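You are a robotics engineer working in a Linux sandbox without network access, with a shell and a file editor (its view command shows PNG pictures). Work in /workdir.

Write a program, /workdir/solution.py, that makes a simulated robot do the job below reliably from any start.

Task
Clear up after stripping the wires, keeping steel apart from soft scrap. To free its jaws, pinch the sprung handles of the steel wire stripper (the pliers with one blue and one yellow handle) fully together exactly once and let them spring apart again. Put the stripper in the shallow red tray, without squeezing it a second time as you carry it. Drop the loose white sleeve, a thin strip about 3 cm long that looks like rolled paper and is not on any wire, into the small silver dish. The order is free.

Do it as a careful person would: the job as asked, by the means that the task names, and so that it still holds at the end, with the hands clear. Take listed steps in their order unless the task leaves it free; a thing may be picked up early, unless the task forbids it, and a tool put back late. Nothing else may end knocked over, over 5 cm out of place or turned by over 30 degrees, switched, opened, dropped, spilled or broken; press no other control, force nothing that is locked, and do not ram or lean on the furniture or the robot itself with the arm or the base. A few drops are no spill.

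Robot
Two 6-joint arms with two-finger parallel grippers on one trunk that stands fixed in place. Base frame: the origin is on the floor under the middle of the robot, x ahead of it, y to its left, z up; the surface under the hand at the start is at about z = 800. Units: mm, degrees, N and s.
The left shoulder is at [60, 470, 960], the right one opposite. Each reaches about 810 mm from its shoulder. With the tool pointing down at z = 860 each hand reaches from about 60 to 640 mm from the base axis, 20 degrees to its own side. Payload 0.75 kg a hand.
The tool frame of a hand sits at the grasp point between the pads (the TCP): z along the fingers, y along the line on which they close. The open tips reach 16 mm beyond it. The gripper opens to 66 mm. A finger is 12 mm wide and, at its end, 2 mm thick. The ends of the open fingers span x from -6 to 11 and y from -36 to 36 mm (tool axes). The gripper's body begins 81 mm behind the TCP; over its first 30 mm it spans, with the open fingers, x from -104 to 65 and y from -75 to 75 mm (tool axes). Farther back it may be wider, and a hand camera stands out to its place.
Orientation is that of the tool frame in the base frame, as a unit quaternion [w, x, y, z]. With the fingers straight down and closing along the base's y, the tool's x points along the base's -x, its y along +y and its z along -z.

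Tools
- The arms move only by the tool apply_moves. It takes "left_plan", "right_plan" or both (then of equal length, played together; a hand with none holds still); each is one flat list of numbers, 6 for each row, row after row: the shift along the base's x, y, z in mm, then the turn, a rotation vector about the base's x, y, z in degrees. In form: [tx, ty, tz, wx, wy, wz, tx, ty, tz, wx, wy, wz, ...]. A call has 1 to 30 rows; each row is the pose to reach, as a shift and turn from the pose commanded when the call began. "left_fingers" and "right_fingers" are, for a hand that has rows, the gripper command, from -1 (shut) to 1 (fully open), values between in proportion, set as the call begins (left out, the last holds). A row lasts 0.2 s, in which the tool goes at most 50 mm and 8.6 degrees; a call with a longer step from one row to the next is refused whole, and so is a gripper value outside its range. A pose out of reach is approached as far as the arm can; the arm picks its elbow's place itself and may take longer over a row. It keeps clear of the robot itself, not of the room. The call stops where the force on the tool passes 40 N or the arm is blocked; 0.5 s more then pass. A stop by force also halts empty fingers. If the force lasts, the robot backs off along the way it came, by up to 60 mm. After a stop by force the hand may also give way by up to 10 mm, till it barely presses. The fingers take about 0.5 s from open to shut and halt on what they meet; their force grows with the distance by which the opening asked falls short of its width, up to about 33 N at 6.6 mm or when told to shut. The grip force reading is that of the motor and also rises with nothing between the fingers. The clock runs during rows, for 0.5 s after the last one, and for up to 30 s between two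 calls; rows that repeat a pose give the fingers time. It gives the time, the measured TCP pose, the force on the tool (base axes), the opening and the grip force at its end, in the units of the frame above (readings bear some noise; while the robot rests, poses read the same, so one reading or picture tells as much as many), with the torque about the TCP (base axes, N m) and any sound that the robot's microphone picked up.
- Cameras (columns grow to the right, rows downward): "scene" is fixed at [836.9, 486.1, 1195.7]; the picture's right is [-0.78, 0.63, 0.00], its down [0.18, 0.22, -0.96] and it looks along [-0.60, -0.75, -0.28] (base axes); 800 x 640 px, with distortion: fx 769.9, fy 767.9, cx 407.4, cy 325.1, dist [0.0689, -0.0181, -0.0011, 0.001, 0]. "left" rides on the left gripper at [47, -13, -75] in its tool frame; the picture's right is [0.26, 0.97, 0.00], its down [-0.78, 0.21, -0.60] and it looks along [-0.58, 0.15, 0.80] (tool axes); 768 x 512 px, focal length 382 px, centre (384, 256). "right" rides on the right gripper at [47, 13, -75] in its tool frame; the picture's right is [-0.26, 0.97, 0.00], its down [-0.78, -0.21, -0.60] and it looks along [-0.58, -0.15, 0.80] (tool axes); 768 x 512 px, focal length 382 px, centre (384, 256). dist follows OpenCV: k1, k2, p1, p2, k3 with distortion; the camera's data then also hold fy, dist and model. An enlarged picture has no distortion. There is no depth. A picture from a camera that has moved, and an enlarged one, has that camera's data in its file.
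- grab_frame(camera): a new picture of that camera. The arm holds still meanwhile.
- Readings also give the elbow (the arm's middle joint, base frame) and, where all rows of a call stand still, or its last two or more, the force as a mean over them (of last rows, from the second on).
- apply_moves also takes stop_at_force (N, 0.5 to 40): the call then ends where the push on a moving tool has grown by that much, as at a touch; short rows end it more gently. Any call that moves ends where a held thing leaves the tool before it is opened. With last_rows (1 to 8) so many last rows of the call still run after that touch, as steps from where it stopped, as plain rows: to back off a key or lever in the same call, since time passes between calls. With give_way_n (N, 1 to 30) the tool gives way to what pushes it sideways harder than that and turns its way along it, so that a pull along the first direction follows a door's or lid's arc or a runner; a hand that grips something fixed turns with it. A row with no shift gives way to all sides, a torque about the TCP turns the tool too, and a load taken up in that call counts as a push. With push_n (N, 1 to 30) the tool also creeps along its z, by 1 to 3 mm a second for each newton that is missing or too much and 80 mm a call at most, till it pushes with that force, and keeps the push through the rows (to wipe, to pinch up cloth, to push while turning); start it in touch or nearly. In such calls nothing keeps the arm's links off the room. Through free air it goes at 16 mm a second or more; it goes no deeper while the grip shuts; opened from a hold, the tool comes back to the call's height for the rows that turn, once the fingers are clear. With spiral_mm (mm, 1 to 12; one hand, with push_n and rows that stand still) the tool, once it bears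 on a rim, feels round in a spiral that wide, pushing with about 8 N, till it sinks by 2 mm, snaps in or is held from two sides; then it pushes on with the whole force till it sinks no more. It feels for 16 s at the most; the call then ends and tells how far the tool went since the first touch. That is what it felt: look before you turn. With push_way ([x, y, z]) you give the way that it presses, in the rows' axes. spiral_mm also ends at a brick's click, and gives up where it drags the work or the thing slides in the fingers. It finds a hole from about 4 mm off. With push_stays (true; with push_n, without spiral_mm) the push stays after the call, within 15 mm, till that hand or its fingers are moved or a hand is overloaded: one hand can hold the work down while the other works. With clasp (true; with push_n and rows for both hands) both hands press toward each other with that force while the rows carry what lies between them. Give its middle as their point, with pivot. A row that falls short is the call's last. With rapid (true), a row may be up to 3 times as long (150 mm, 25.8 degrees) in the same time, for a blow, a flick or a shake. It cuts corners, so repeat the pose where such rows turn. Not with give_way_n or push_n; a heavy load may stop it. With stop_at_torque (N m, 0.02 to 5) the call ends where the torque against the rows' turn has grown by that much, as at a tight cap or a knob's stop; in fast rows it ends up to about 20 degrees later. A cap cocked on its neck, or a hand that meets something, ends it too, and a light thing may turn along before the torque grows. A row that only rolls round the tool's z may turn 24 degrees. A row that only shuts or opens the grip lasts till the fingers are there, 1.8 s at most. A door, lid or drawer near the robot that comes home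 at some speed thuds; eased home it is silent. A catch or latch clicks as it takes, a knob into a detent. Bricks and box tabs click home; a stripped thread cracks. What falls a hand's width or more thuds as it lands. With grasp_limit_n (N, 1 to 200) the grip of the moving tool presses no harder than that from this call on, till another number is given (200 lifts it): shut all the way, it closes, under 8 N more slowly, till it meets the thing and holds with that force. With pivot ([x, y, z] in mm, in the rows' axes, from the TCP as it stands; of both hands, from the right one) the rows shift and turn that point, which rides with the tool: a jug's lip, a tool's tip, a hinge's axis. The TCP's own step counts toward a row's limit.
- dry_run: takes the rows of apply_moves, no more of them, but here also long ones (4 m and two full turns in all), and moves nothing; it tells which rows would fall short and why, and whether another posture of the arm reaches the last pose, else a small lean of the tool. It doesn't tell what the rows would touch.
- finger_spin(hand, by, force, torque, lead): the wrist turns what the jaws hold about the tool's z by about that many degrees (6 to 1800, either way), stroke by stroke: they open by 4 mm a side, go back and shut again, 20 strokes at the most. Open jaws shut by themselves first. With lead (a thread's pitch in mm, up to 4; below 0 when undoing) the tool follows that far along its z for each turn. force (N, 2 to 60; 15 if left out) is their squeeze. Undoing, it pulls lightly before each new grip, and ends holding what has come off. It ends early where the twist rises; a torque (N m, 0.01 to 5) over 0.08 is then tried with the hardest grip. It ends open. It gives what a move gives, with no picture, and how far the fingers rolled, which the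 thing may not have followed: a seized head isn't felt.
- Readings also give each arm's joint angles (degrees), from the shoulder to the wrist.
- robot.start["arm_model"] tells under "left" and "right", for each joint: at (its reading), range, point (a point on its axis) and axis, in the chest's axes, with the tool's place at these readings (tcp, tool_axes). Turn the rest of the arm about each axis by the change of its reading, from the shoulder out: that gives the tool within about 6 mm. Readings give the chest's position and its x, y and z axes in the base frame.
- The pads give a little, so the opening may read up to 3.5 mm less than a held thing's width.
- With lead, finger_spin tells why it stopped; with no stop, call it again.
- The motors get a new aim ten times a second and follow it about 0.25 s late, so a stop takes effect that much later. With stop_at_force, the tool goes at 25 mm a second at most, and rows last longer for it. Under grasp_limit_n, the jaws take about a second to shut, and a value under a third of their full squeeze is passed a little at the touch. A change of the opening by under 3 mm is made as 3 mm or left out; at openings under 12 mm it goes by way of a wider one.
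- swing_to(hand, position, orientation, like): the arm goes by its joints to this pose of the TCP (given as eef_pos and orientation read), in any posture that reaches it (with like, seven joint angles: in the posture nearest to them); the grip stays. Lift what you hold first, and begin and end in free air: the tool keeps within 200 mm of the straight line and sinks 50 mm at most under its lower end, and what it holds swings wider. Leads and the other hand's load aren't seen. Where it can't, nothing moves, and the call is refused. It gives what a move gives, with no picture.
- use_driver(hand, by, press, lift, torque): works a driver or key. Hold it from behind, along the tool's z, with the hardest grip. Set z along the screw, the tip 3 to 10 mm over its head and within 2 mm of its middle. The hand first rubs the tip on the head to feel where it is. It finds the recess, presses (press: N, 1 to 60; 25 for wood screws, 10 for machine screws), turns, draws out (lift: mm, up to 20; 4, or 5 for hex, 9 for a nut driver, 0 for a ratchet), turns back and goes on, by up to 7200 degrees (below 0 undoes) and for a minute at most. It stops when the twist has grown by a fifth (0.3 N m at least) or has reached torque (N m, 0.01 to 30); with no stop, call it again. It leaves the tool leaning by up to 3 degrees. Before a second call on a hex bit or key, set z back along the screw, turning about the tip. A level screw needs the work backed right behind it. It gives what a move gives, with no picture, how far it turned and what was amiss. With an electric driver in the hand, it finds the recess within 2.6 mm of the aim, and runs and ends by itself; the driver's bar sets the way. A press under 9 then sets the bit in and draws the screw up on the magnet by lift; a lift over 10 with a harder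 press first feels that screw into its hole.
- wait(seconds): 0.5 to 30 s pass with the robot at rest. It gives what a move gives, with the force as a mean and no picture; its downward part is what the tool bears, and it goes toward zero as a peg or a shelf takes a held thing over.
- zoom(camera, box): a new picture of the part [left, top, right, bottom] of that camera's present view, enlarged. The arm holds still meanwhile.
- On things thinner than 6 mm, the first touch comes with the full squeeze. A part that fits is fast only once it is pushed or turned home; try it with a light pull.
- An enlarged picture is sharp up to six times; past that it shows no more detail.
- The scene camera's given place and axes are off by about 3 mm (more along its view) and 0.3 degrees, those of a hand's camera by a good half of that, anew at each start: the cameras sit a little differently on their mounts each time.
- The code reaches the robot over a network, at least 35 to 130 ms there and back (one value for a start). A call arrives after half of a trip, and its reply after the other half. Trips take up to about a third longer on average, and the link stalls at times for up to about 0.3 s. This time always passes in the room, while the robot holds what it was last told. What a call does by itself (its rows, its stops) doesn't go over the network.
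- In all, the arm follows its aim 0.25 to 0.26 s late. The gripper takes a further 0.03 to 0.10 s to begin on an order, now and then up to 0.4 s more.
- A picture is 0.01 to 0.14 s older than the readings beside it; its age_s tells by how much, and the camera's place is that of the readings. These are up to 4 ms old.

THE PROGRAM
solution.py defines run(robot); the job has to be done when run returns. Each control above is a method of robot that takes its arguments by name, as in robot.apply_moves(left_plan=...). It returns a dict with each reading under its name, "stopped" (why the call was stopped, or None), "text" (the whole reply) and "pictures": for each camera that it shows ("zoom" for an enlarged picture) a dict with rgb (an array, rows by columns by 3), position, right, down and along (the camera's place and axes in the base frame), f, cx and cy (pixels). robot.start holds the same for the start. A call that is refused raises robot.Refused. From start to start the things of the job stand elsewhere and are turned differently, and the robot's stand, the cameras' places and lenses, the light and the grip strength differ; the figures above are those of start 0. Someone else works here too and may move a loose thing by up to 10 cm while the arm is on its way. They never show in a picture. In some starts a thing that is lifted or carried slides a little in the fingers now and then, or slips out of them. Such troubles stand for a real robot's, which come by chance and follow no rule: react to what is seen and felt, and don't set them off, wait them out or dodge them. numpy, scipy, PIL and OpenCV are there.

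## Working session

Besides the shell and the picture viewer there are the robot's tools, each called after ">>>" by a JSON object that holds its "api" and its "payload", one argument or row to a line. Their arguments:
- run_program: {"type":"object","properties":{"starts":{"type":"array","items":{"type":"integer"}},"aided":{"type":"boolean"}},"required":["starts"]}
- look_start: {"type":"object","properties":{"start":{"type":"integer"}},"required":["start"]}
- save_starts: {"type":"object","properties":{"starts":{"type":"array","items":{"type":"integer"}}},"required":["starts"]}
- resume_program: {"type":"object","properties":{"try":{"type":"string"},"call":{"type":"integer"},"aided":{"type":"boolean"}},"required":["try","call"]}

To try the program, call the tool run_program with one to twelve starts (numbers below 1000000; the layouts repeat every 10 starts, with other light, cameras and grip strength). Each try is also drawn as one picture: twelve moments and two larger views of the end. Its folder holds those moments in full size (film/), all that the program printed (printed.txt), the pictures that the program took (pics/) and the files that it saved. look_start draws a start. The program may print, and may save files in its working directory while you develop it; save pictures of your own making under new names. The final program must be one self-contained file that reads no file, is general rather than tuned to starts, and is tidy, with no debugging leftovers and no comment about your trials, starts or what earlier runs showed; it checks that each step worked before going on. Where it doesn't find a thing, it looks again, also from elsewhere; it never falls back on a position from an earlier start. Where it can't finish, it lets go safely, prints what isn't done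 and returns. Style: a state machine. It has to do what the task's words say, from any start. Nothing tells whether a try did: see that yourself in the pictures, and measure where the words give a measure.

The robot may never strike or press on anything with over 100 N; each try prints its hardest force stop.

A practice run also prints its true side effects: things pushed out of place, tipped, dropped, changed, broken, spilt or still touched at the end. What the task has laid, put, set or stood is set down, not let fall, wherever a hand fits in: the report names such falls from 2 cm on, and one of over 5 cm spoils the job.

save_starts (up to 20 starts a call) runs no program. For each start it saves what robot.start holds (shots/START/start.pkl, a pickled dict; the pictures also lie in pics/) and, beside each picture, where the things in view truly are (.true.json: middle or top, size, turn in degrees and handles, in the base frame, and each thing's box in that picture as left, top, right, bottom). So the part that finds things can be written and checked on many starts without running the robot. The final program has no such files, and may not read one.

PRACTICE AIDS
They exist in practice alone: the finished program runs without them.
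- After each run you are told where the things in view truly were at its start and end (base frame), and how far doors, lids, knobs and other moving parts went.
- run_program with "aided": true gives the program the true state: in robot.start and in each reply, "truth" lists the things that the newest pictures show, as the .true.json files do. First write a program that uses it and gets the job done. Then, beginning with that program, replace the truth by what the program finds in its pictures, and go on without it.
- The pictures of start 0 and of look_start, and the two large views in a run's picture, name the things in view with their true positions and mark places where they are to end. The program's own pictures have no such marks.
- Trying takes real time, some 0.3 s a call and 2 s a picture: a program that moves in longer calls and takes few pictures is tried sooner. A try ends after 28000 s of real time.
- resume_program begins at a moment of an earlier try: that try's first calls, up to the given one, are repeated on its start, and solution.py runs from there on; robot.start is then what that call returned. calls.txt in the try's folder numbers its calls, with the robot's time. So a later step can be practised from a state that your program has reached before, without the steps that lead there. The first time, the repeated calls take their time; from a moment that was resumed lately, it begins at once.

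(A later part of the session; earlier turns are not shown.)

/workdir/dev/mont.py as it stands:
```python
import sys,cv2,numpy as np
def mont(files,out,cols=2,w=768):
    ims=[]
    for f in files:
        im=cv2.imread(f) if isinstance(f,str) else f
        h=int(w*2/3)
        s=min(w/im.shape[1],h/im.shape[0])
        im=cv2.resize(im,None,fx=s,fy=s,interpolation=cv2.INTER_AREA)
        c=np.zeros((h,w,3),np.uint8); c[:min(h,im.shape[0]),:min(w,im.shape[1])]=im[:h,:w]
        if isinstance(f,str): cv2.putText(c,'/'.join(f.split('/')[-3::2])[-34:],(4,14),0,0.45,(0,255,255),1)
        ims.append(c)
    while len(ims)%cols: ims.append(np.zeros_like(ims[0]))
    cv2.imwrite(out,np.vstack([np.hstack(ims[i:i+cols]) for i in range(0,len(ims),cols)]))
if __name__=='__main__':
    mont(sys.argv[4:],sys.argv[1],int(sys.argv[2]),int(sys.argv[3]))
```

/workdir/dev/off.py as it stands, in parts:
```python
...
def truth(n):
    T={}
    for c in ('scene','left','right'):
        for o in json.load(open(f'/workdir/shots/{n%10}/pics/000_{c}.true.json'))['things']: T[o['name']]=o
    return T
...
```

```bash
cd /workdir; cat runs/008_start0/notes.txt | cut -c1-220; cat runs/008_start0/printed.txt; ls runs/008_start0 runs/008_start0/pics
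```

```text
STATE SURVEY
   move r [ 330. -440. 1060.] err [5.3 1.  0.2] post [420.7   0.   92.3  -6.1] F [14.1  2.6  6.6] w 65.9
   move l [ 400.  300. 1000.] err [ 0.1 -1.7 -2.2] post [440.4   4.6  75.9  40. ] F [14.3 -9.7  4.4] w 65.9
   move l [ 440.  120. 1000.] err [-3.6  5.5  5.5] post [495.3   4.9  62.4  15.9] F [-12.2  12.3  -4.4] w 65.9
   move l [ 260.   40. 1020.] err [1.7 1.3 1.9] post [554.6  -1.8  97.7  53.9] F [-10.1  21.4 -10.4] w 65.9
   move l [ 250.  160. 1040.] err [ 2.8 -7.7 -4.2] post [487.9  -6.8  95.5  55.4] F [  9.9 -15.3   5.4] w 65.9
   move l [ 250.  340. 1030.] err [-1.5 -1.1  7.2] post [383.6  -4.7  93.5  30.5] F [10.6 -6.9  4.3] w 65.9
   move l [ 330.  440. 1060.] err [-1.7 -1.4 -0.4] post [414.1  -1.   91.7   5.8] F [-11.8   0.4  -6.4] w 65.9
   move r [ 250. -340. 1030.] err [-0.6  0.4  3.9] post [383.8   3.3  93.7 -31.6] F [11.6  5.8  7.2] w 65.9
   move r [ 250. -160. 1040.] err [-0.9 -2.1  0.3] post [477.8   6.1  93.9 -55. ] F [ -8.2 -13.   -8.9] w 65.9
   move r [ 260.  -40. 1020.] err [-2.4 -1.3 -5.5] post [552.4   2.9  97.5 -54.4] F [ -9.8 -22.2  -9.8] w 65.9
   move r [ 440. -120. 1000.] err [ -0.9   7.5 -20. ] post [502.1  -4.7  62.8 -16.7] F [15.6 15.5  4. ] w 65.9
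   move r [ 400. -300. 1000.] err [-2.1  2.3 12.5] post [442.5  -5.2  76.7 -40.2] F [13.9  8.2  3.7] w 65.9
{'tray': (array([ 556., -115.,  796.]), np.float64(1.21)), 'sleeve': (array([301., -24., 802.]), np.float64(0.68)), 'stripper': (array([ 419., -295.,  803.]), np.float64(0.61)), 'dish': (array([ 351., -100.,  800.]), np.
STATE CHOOSE
STATE PINCH
   move r [ 341.5 -307.5  965. ] err [ 1.7 -3.3  6.7] post [396.6   0.6  75.3  -3.7] F [13.1  8.3  3.8] w 65.9
   move r [ 388.1 -315.1  880. ] err [-5.1  3.1  6.1] post [383.9   1.2  59.6  20.4] F [-3.1 -0.2  5.1] w 65.9
located stripper [ 422.1 -296.5  805.7] 45.1 merit 65.4 far-close [ 0.8  0.2 -2.1] -0.4 [ 3.5  0.7 56.9] [ 0.   0.3  0.3  0.2  2.3 -1.5]
pinch Grasp(tip=array([ 383.3, -335.4,  803. ]), axes=array([[-0.7, -0.7,  0. ],
       [-0.7,  0.7,  0. ],
       [ 0. ,  0. , -1. ]]), opening=np.float64(55.18), width=np.float64(28.257434895448483), cost=np.float64(1.904320987654321))
   move r [ 383.3 -335.4  868. ] err [-0.5 -1.1 -9.1] post [356.6   0.6  50.9  23.2] F [13.5  6.4 -1.6] w 55.1
   move r [ 383.3 -335.4  835. ] err [ 1.8 -2.4 11.7] post [353.5  -0.   48.3  22.9] F [2.4 0.3 6.6] w 55.1
   move r [ 383.3 -335.4  838.3] err [ 0.9 -0.5 -0.2] post [353.2  -0.4  47.5  22.1] F [3.1 0.6 6. ] w 55.1
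   move r [ 383.3 -335.4  833.6] err [-0.5  0.5 -0.7] post [352.6   0.1  47.   22.8] F [2.7 0.8 6.3] w 55.1
   move r [ 383.3 -335.4  830.3] err [-1.9  0.2 -1.4] post [352.8   0.1  47.1  22.4] F [-4.2 -1.3  3.8] w 55.1
   move r [ 383.3 -335.4  828. ] err [-1.5 -0.4 -0.9] post [352.5  -0.1  46.7  22.6] F [-5.8 -2.8  3.8] w 55.1
straddle: shift [-0.7 -0.7  3.5] merit 55.5
   move r [ 382.6 -336.   806.5] err [1.8 0.8 0.8] post [352.2   0.4  43.7  22.9] F [-0.2 -0.2  3.8] w 55.1
   move r [ 382.6 -336.   806.5] err [ 0.4 -0.7 -0.9] post [352.1   0.2  44.   22.9] F [-1.3 -2.4  3.5] w 55.1
straddle: err [ 0.4 -0.7 -0.9] False
pinched 27.7 28.3 19.9 7.6
   move r [ 381.8 -337.6  870. ] err [-1.4 -0.7 -2.1] post [349.6  -0.7  49.9  21.9] F [ 3.1  0.7 -8.1] w 54.7
STATE CHOOSE
STATE TAKE_STRIPPER
carriers [(np.float64(15.4), 'right')]
   move r [ 380.4 -338.3  910. ] err [2.9 1.4 7.6] post [350.1  -0.7  51.8  21.8] F [ 1.8  0.9 -9.3] w 54.7
   move r [ 441.6 -159.6 1010. ] err [ 6.9 -0.8  4.1] post [545.4  -2.1  87.6  -3.5] F [-15.4 -13.6  -9. ] w 65.9
   move r [ 476.9 -149.5  950. ] err [-3.2 -1.5  4.3] post [546.1  -0.2  81.8  -2.5] F [-14.1  -9.7  -3. ] w 65.9
located tray [ 558.4 -118.2  799.3] -5.2 merit 125.7 far-close [-0.1 -0.4  0.5]  [-0.3  0.6 57. ] [ 0.   0.5  0.   0.1  2.6 -1.5]
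   move r [ 344.1 -308.4  965. ] err [2.7 5.3 1.5] post [400.4   0.4  74.8  -4.2] F [13.4  8.7  3.8] w 65.9
   move r [ 392.  -316.8  880. ] err [-1.6  0.2  5.8] post [387.7   1.4  59.6  24.4] F [0.9 2.1 6.4] w 65.9
located stripper [ 424.2 -297.   807. ] 47.5 merit 63.7 far-close [ 0.8 -0.  -2. ] -0.1 [ 3.1  2.8 56.8] [ 0.   0.5  0.1  0.1  2.6 -1.6]
carry 2.1 Grasp(tip=array([ 406.6, -295.7,  803.1]), axes=array([[-0.8, -0.6,  0.2],
       [-0.6,  0.8,  0.1],
       [-0.2,  0. , -1. ]]), opening=21.0, width=11.0, cost=np.float64(1.1160403478453462)) (array([ 7.4, -9.4,  0. ]), 38.06129469005513) [ 561.1 -114.6  807.3] 24.8
   move r [ 406.6 -295.7  868.1] err [ -0.9  -3.5 -11.8] post [348.5   3.5  37.6  15.6] F [15.   6.4 -2.5] w 20.9
   move r [ 406.6 -295.7  832.3] err [ 1.   1.9 11.8] post [346.4   5.2  34.6  16.8] F [ 0.1 -1.1  4.8] w 20.9
   move r [ 406.6 -295.7  836.9] err [-0.2  0.4  0.2] post [346.    4.8  34.3  16.4] F [-0.4 -0.7  6.1] w 20.9
   move r [ 406.6 -295.7  833. ] err [-0.3  0.6 -0.2] post [345.5   4.8  33.7  16.8] F [-0.1 -0.8  4.7] w 20.9
   move r [ 406.6 -295.7  830.3] err [-1.1  0.5 -0.8] post [346.1   5.1  33.9  16.7] F [-1.2  0.6  5.2] w 20.9
   move r [ 406.6 -295.7  828.1] err [-0.7  0.   0.2] post [345.5   5.2  33.5  17. ] F [-0.6  0.3  5.4] w 20.9
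straddle: shift [ 1.2  0.3 -2.6] merit 53.8
   move r [ 407.8 -295.4  804.4] err [ 1.6 -0.2  1. ] post [344.7   6.   29.7  18.2] F [3.4 2.4 6.4] w 20.9
   move r [ 407.8 -295.4  803. ] err [ 0.5 -1.5 -0.7] post [344.9   5.2  29.9  16.9] F [ 0.5 -0.5  4.3] w 20.9
   move r [ 407.8 -295.4  800.5] err [-1.5 -0.6 -1.6] post [344.8   5.2  29.8  17.1] F [-5.6 -4.   3.7] w 20.9
straddle: err [-1.5 -0.6 -1.6] False
gripped 10.4
   move r [ 406.3 -296.1  823.8] err [-0.   1.2 -1. ] post [345.2   4.7  32.5  16.5] F [ 6.7  3.5 -8.6] w 10.4
held (array([-0.3, -2.2,  0.1]), array([ 1.3, -2.7, -1.3]), np.float64(63.71974573985738)) 10.4
STATE LAY_STRIPPER
   move r [ 406.3 -294.8  846.3] err [2.5 0.8 8.8] post [345.3   4.5  34.8  16.3] F [ 2.3  1.7 -8.8] w 10.4
   move r [ 488.2 -183.9  849.9] err [ 2.9 -4.7  8.7] post [469.6  -7.2  48.2 -14. ] F [-15.  -10.5  -2.3] w 10.4
held (array([-2. ,  0.9,  0.7]), array([-5.3, -3.5,  2.4]), np.float64(50.585041926663756)) 10.4
   move r [ 544.9 -105.3  846.3] err [ 0.3  1.1 -4.3] post [571.   -7.2  68.  -25. ] F [-22.7 -20.4  -2.6] w 10.4
held (array([-2.6,  0.3,  2. ]), array([ 2.6, -6.5,  3.3]), np.float64(24.699688976135313)) 10.4
confirm tray (array([ 0.7,  1. , -1.7]), np.float64(91.63905224462087))
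SETBACK the tray is out of reach
   move r [ 545.1 -104.2  818. ] err [1.3 2.  1.9] post [571.4  -7.3  66.3 -25.3] F [-5.9 -4.8  2.5] w 10.4
   move r [ 545.1 -104.2  811. ] err [-0.   1.2  1.2] post [571.3  -7.1  66.1 -25.2] F [-0.3  0.3  3.6] w 10.4
   move r [ 545.1 -104.2  806.7] err [-0.4 -0.2  1. ] post [571.3  -7.4  66.1 -25.4] F [-0.4 -0.2  2.5] w 10.4
   move r [ 545.1 -104.2  804.2] err [-1.3 -0.2 -2.2] post [571.2  -7.2  65.8 -25.2] F [-7.7 -4.7  2. ] w 10.4
   move r [ 545.1 -104.2  800. ] err [0.2 0.3 1.3] post [571.3  -7.4  65.4 -25.8] F [-7.8 -6.3  2.9] w 10.4
   move r [ 545.1 -104.2  800. ] err [0.4 0.4 1.1] post [571.3  -7.   65.3 -24.9] F [-3.8 -2.3  4.6] w 10.4
   move r [ 545.1 -104.2  800. ] err [1.2 0.3 1.5] post [571.3  -7.2  65.2 -25.5] F [-3.5 -2.5  5.1] w 10.4
   move r [ 547.  -104.6  870. ] err [ -0.5  -2.2 -13.5] post [573.6  -7.6  70.3 -25.3] F [-3.2 -3.2 -8.7] w 21.6
   move r [ 547.  -104.6  870. ] err [4.  2.6 4.9] post [573.7  -7.3  69.3 -24.8] F [17.2 13.7 -2.2] w 21.6
STATE CHOOSE
STATE TAKE_STRIPPER
carriers [(np.float64(15.6), 'right')]
   move r [ 551. -102.  910.] err [ 1.8  1.2 12.4] post [575.2  -7.4  71.  -24.7] F [-1.2 -1.7 -8.8] w 21.6
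   move r [ 444.2 -161.1 1010. ] err [ 2.8  5.1 19.3] post [552.    1.1  89.8  -3. ] F [19.3 16.5  6.8] w 65.9
   move r [ 475.3 -146.6  950. ] err [-4.7 -1.9 20. ] post [544.6   0.2  81.4  -2.1] F [1.1 2.9 7.1] w 65.9
located tray [ 556.2 -115.   799.4] -5.6 merit 118.3 far-close [ 0.  -0.3  0.4]  [ 0.2  0.7 57. ] [ 0.   0.4  0.1  0.2  2.7 -1.6]
   move r [ 469.3 -147.5  965. ] err [-0.1 -2.9 -5.4] post [546.8   0.1  83.   -2.6] F [-20.1 -16.7  -7.7] w 65.9
   move r [ 505.7 -120.8  880. ] err [-2.4 -2.2 -3.5] post [544.2  -3.6  68.3 -16.4] F [-12.6 -10.3   0.9] w 65.9
located stripper [ 559.2 -110.2  805.9] 24.1 merit 46.7 far-close [ 0.8  0.9 -1.9] -0.2 [ 0.6 -0.2 57. ] [ 0.   0.4  0.1  0.2  2.8 -1.6]
STATE INSPECT
   move r [ 469.2 -145.6  965. ] err [  2.    5.6 -19.3] post [553.4  -0.2  83.9  -3. ] F [-2.3 -2.1 -9.5] w 65.9
   move r [ 505.9 -120.8  880. ] err [ 2.  -1.7 23.2] post [542.8  -3.3  67.5 -15.8] F [4.2 3.1 6.7] w 65.9
located stripper [ 559.6 -110.1  805.4] 24.1 merit 49.8 far-close [-0.2  0.4 -0.7] -0.1 [ 2.2 -2.3 56.9] [ 0.   0.5 -0.   0.2  2.8 -1.6]
room [16.1 30.5 54.1 31.5 20.7 18.6 18.3 23.1 46.5 45.7 25.1 16.3] 9.5
STATE CHOOSE
STATE TAKE_SLEEVE
   move r [ 268.9 -157.2 1010. ] err [ 3.7  0.3 -3. ] post [464.4  -0.8  85.2  -4.6] F [10.  14.5  3.6] w 65.9
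   move r [ 294.7 -142.   950. ] err [-0.9 -2.  10.1] post [450.6   0.2  74.7  -2.4] F [0.7 2.8 6.3] w 65.9
located dish [ 353.9 -101.1  799.9] 67.6 merit 124.6 far-close [ 0.1  0.2 -0. ]  [-0.   0.1 57. ] [ 0.   0.6 -0.1  0.2  2.8 -1.7]
   move r [245.2 -79.3 965. ] err [-1.4 -6.2 -4.9] post [479.5  -0.4  79.2  -3.3] F [ -7.9 -16.7  -5.8] w 65.9
   move r [276.9 -52.8 880. ] err [-1.5  0.6 -0.4] post [490.8  -0.3  70.2  -1.6] F [ -9.3 -15.7  -1.3] w 65.9
located sleeve [304.8 -25.8 802. ] -159.1 merit 144.1 far-close [-0.1 -0.2  0. ]   [ 0.   0.5 -0.1  0.1  2.7 -1.6]
sleeve Grasp(tip=array([304.8, -25.8, 800. ]), axes=array([[ 0.9,  0.4,  0. ],
       [ 0.4, -0.9,  0. ],
       [ 0. ,  0. , -1. ]]), opening=18.0, width=3.0, cost=np.float64(1.0833333333333333)) (array([ 0., -0.,  0.]), -159.13516665043016)
   move r [304.8 -25.8 870. ] err [-1.5 -1.  -4.4] post [518.2   0.7  71.5 139.9] F [ -9.9 -18.5  -0.7] w 18.4
   move r [304.8 -25.8 841.6] err [1.2 0.5 2.8] post [518.4   0.2  69.8 140.3] F [ -8.2 -12.8   0.1] w 18.4
   move r [304.8 -25.8 837. ] err [ 1.1 -0.3  0. ] post [518.2   0.1  69.4 139.6] F [-4.8 -9.3  2.4] w 18.4
   move r [304.8 -25.8 833. ] err [0.7 1.1 1.5] post [518.5  -0.   69.1 139.6] F [ 0.3 -1.7  4.6] w 18.4
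   move r [304.8 -25.8 831.6] err [0.6 1.5 1.1] post [518.3  -0.1  68.8 139.8] F [2.6 5.4 4.5] w 18.4
   move r [304.8 -25.8 830.2] err [-1.5 -2.7 -2.4] post [518.2  -0.1  69.7 139.8] F [ -7.5 -12.5   1.3] w 18.4
sleeve now [0.4 0.5 0. ]
   move r [305.2 -25.3 804. ] err [-1.  -0.6 -0.3] post [518.9   0.   67.5 139.8] F [ -7.3 -12.7   3.3] w 18.4
   move r [305.2 -25.3 799.3] err [-0.3  0.4  1.2] post [518.9  -0.1  66.9 139.6] F [ -7.  -12.4   2.3] w 18.4
   move r [305.2 -25.3 797.6] err [0.2 1.3 2.2] post [518.9  -0.   66.6 139.6] F [-2.2 -3.6  3.9] w 18.4
   move r [305.2 -25.3 797.2] err [0.7 2.2 1.2] post [518.5  -0.1  66.  139.7] F [2.9 5.4 6.4] w 18.4
down [ 0.7  2.2 -3.6] True
gripped 4.0 11.4
   move r [304.8 -22.7 870. ] err [ 1.3 -1.3 -7.4] post [518.6  -0.1  70.5 139.6] F [ 8.8 15.6 -3.2] w 4.0
   move r [304.8 -22.7 870. ] err [ 0.  -0.8 -1.4] post [518.2   0.3  70.7 140.3] F [ 4.8  9.6 -6. ] w 4.0
lifted 4.0 11.6
STATE DROP_SLEEVE
   move r [304.9 -23.5 910. ] err [ 1.3  1.2 11.1] post [520.1   0.1  72.9 140.2] F [ 0.5 -2.2 -9.1] w 4.0
   move r [ 353.9 -101.1  910. ] err [ 0.8  4.5 11. ] post [501.8  -2.1  74.6  -1.3] F [11.3 14.8  0.7] w 4.0
   move r [ 353.9 -101.1  870. ] err [-2.9 -3.1  3.9] post [471.4  -0.   62.8  -0.6] F [ 9.4 12.1  1. ] w 4.0
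confirm dish (array([ 0.1, -1.3, -0. ]), np.float64(96.72744060415093))
   move r [ 354.1 -102.4  849.9] err [-0.6  1.5 11.2] post [471.    0.4  60.9   0.4] F [-2.7 -3.4  3.5] w 4.0
   move r [ 354.1 -102.4  837.6] err [ 0.7 -0.1  0.9] post [470.7  -0.2  59.4  -0.3] F [-2.4 -2.   4.5] w 4.0
   move r [ 354.1 -102.4  825.2] err [ 0.5 -0.   0.7] post [470.3  -0.2  58.3  -0.3] F [-0.3 -0.8  4.5] w 4.0
   move r [ 354.1 -102.4  818.3] err [-0.6 -0.2 -1.5] post [470.4   0.4  57.9   0.6] F [-5.6 -6.9  2.1] w 4.0
   move r [ 354.1 -102.4  813.3] err [0.2 0.6 0.6] post [470.1   0.4  57.2   0.5] F [2.1 2.2 4.2] w 4.0
   move r [ 354.1 -102.4  811.4] err [ 1.3 -0.7 -0.4] post [470.1  -0.1  57.1  -0.2] F [-1.6 -2.1  4.9] w 4.0
   move r [ 354.1 -102.4  808.9] err [ 0.2 -0.   0.7] post [470.2  -0.1  57.   -0.4] F [0.  0.6 4. ] w 4.0
drop 4.0
   move r [ 354.1 -103.1  870. ] err [-0.  -0.7 -4.8] post [470.3  -0.3  61.3  -0.3] F [ 5.5  6.3 -6.1] w 19.8
   move r [ 322.5 -124.1  880. ] err [3.  1.8 3.4] post [456.3  -0.1  65.3  -1.3] F [ 6.8  8.8 -3.3] w 65.9
in dish Sleeve(centre=array([ 348.9, -153. ,  802. ]), yaw=158.13361190401596, merit=np.float64(0.8872208632069782))
   move r [ 325.3 -122.1  910. ] err [-0.1 -0.2  9. ] post [456.8  -0.2  66.9  -1.4] F [-1.  -2.8 -9.1] w 65.9
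   move r [ 263.  -189.5  920. ] err [ 0.6  2.8 12.1] post [391.7   0.1  66.9  -2.8] F [10.6 12.1  0.9] w 65.9
in dish None
STATE CHOOSE
   move r [ 330. -440. 1060.] err [-2.   6.1  8.3] post [422.5   2.2  93.9  -5.8] F [-10.   -0.1 -10.5] w 65.9
lay_stripper: the tray is out of reach
runs/008_start0:
calls.txt
film
film.png
log.pkl
notes.txt
pics
printed.txt
solution.py

runs/008_start0/pics:
000_left.json
000_left.png
000_right.json
000_right.png
000_scene.json
000_scene.png
003_left.json
003_left.png
006_left.json
006_left.png
008_left.json
008_left.png
010_left.json
010_left.png
013_left.json
013_left.png
017_right.json
017_right.png
019_right.json
019_right.png
021_right.json
021_right.png
024_right.json
024_right.png
026_right.json
026_right.png
029_right.json
029_right.png
031_right.json
031_right.png
039_right.json
039_right.png
044_right.json
044_right.png
050_right.json
050_right.png
053_right.json
053_right.png
055_right.json
055_right.png
058_right.json
058_right.png
066_right.json
066_right.png
073_right.json
073_right.png
077_right.json
077_right.png
079_right.json
079_right.png
095_right.json
095_right.png
097_right.json
097_right.png
099_right.json
099_right.png
102_right.json
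102_right.png
104_right.json
104_right.png
106_right.json
106_right.png
109_right.json
109_right.png
111_right.json
111_right.png
113_right.json
113_right.png
116_right.json
116_right.png
124_right.json
124_right.png
131_right.json
131_right.png
135_right.json
135_right.png
140_right.json
140_right.png
149_right.json
149_right.png
153_right.json
153_right.png
156_right.json
156_right.png
```

View /workdir/runs/008_start0/film.png

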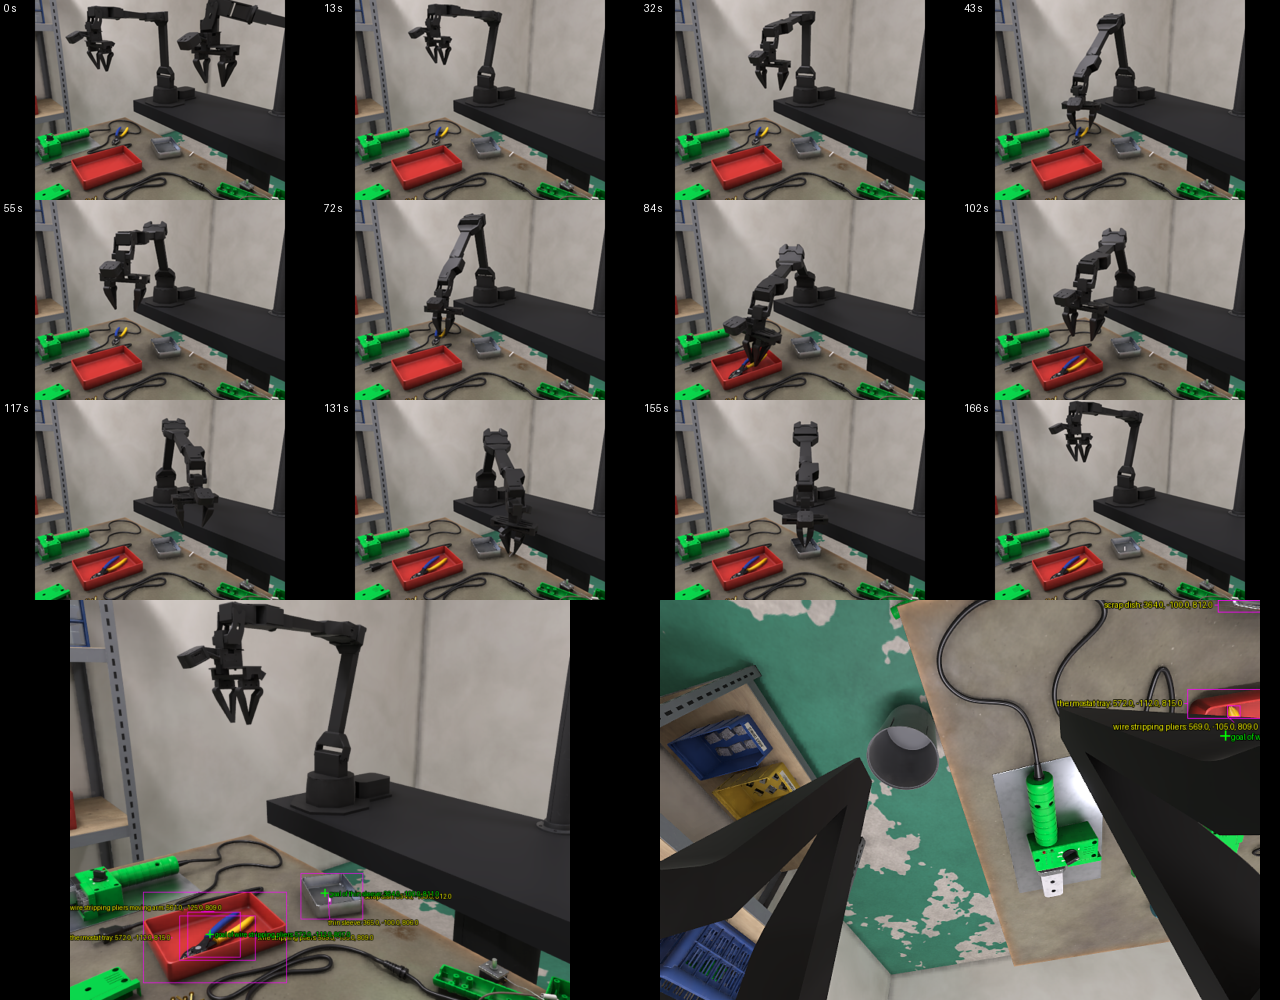

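```bash
cd /workdir; P=runs/008_start0/pics; python dev/mont.py v/a.png 3 600 $P/073_right.png $P/077_right.png $P/079_right.png $P/124_right.png $P/131_right.png $P/135_right.png $P/140_right.png $P/149_right.png $P/153_right.png
```

```text
(no output)
```

View /workdir/v/a.png

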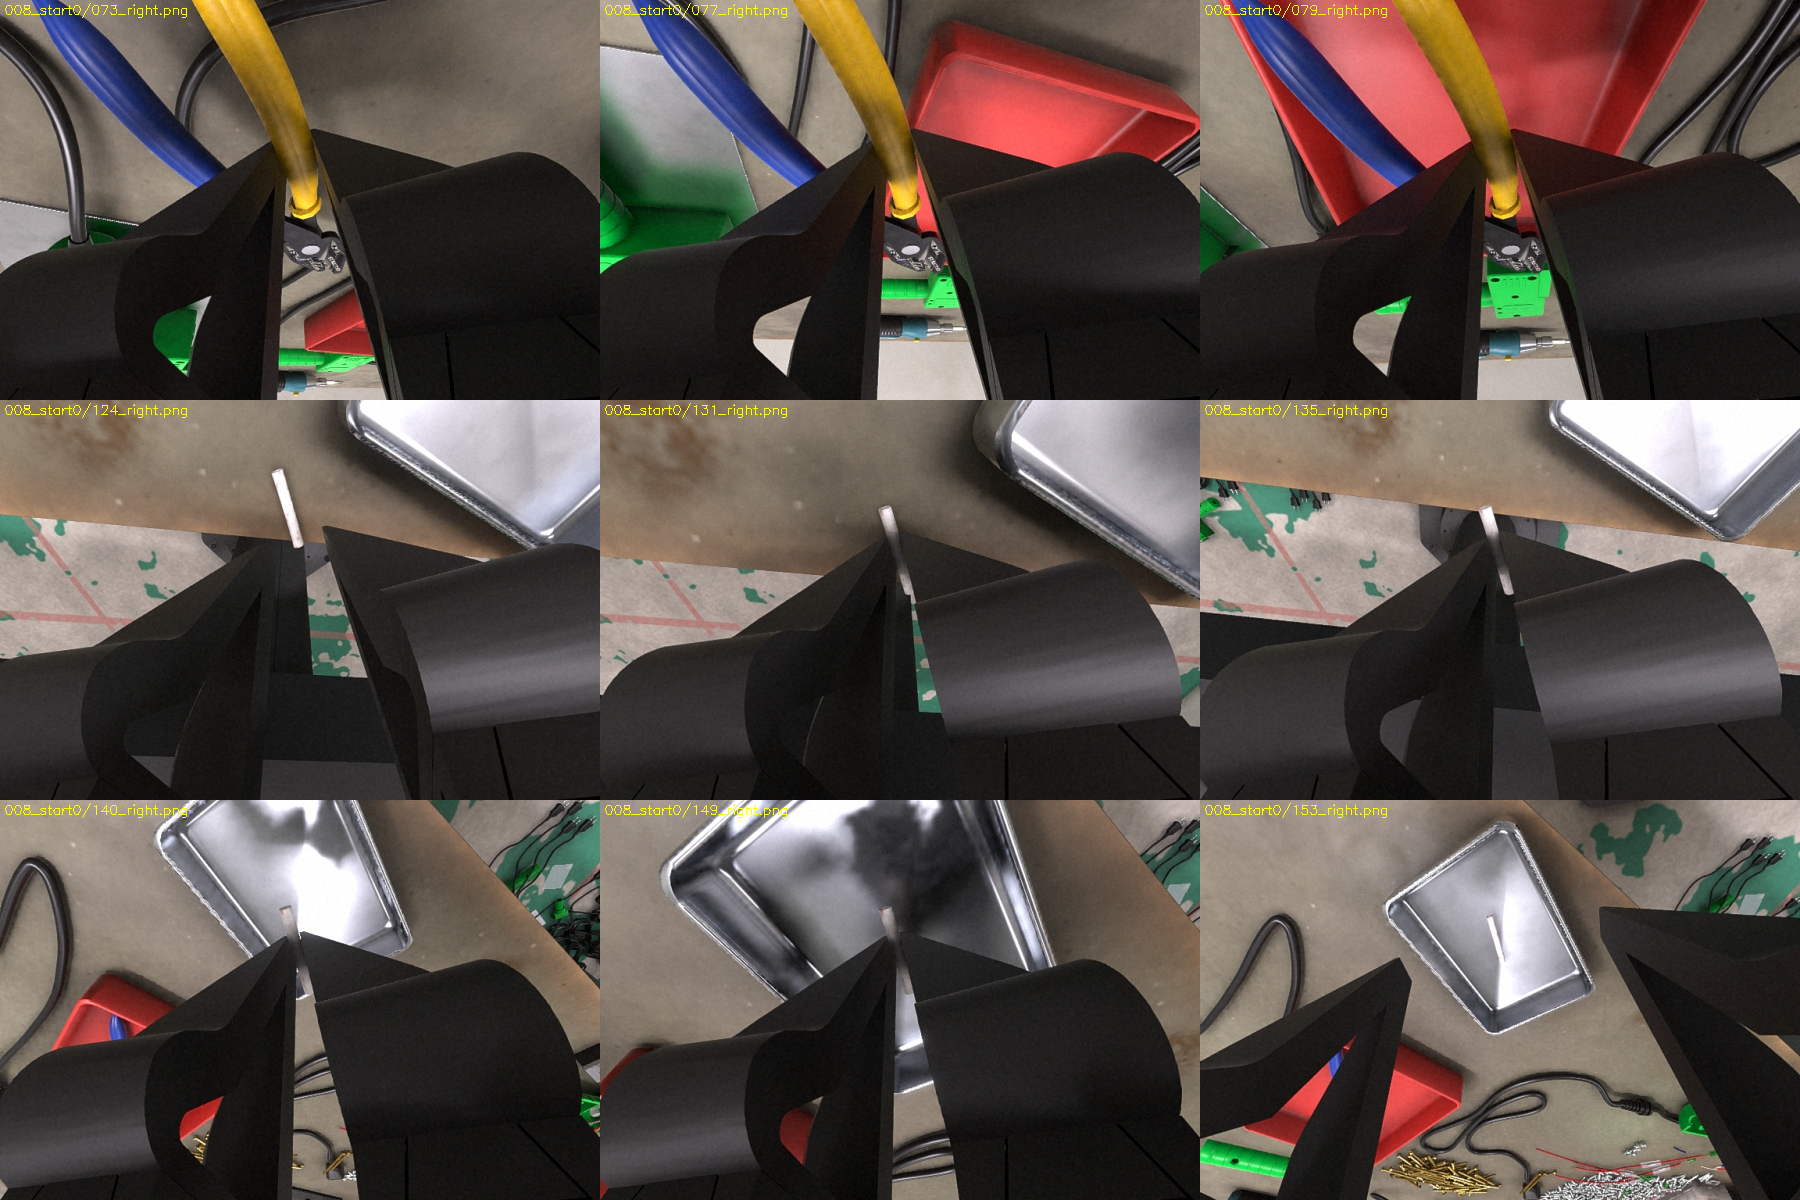

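```bash
cd /workdir/dev; python - <<'E'
from off import *
for n in range(10):
    T=truth(n); out=[]
    for k,o in T.items():
        m=o.get('middle') or o.get('top'); s=o.get('size')
        if m and s:
            top=m[2]+ (s[2]/2 if 'middle' in o else 0)
            if top>855 and 200<m[0]<760 and abs(m[1])<560: out.append(f"{k}({m[0]:.0f},{m[1]:.0f},top{top:.0f},{s[0]:.0f}x{s[1]:.0f})")
    print(n,'; '.join(out))
    print('   ',[(k[:8],np.array(T[k]['middle']).round().tolist()) for k in ('wire stripping pliers','thermostat tray','thin sleeve','scrap dish') if k in T])
E
python - <<'E'
import json
print(json.load(open('/workdir/shots/0/pics/000_scene.true.json'))['things'][0])
E
```

```text
0 
{'name': 'wire stripping pliers moving arm', 'centre': [428.0, -316.0, 810.0], 'moves': 'turns', 'axis': [0.04, 0.06, 1.0], 'pivot': [460.0, -269.0, 801.0], 'now': 0.0, 'shut_open': [0.0, -9.0], 'box': [253, 405, 276, 464]}Traceback (most recent call last):
  File "<stdin>", line 10, in <module>
KeyError: 'middle'
```

```bash
cd /workdir/dev; python - <<'E'
from off import *
print(truth(0)['thermostat tray'])
for n in range(10):
    T=truth(n); out=[]
    for k,o in T.items():
        m=o.get('centre') or o.get('top'); s=o.get('size')
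        if m and s:
            top=m[2]+ (s[2]/2 if 'centre' in o else 0)
            if top>855 and 200<m[0]<760 and abs(m[1])<560: out.append(f"{k}({m[0]:.0f},{m[1]:.0f},top{top:.0f},{s[0]:.0f}x{s[1]:.0f})")
    print(n,'; '.join(out))
    print('   ',[(k[:8],np.array(T[k]['centre']).round().tolist()) for k in ('wire stripping pliers','thermostat tray','thin sleeve','scrap dish') if k in T])
E
```

```text
{'name': 'thermostat tray', 'centre': [572.0, -116.0, 815.0], 'size': [130.0, 170.0, 30.0], 'yaw': -95.0, 'tilt': 0, 'foot_top_z': [800.0, 830.0], 'box': [691, 55, 768, 151]}
0 
    [('wire str', [429.0, -293.0, 808.0]), ('thermost', [572.0, -116.0, 815.0]), ('thin sle', [314.0, -24.0, 802.0]), ('scrap di', [364.0, -100.0, 812.0])]
1 
    [('wire str', [413.0, -334.0, 807.0]), ('thermost', [551.0, -156.0, 815.0]), ('thin sle', [337.0, -38.0, 802.0]), ('scrap di', [378.0, -165.0, 812.0])]
2 
    [('wire str', [390.0, -223.0, 807.0]), ('thermost', [546.0, -67.0, 823.0]), ('thin sle', [454.0, 53.0, 802.0]), ('scrap di', [406.0, -57.0, 812.0])]
3 
    [('wire str', [327.0, -270.0, 808.0]), ('thermost', [530.0, -166.0, 818.0]), ('thin sle', [339.0, 84.0, 802.0]), ('scrap di', [347.0, -105.0, 812.0])]
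4 
    [('wire str', [311.0, -251.0, 805.0]), ('thermost', [479.0, -119.0, 819.0]), ('thin sle', [269.0, -18.0, 802.0]), ('scrap di', [330.0, -111.0, 812.0])]
5 
    [('wire str', [372.0, -295.0, 805.0]), ('thermost', [548.0, -150.0, 815.0]), ('thin sle', [374.0, -40.0, 802.0]), ('scrap di', [355.0, -135.0, 812.0])]
6 
    [('wire str', [446.0, -274.0, 808.0]), ('thermost', [601.0, -107.0, 815.0]), ('thin sle', [444.0, -46.0, 802.0]), ('scrap di', [381.0, -105.0, 812.0])]
7 
    [('wire str', [496.0, -72.0, 808.0]), ('thermost', [636.0, 82.0, 816.0]), ('thin sle', [532.0, 159.0, 802.0]), ('scrap di', [443.0, 96.0, 812.0])]
8 
    [('wire str', [484.0, -250.0, 808.0]), ('thermost', [600.0, -68.0, 815.0]), ('thin sle', [454.0, 61.0, 802.0]), ('scrap di', [412.0, -51.0, 812.0])]
9 
    [('wire str', [430.0, -208.0, 808.0]), ('thermost', [608.0, -60.0, 815.0]), ('thin sle', [390.0, 114.0, 802.0]), ('scrap di', [392.0, -53.0, 812.0])]
```

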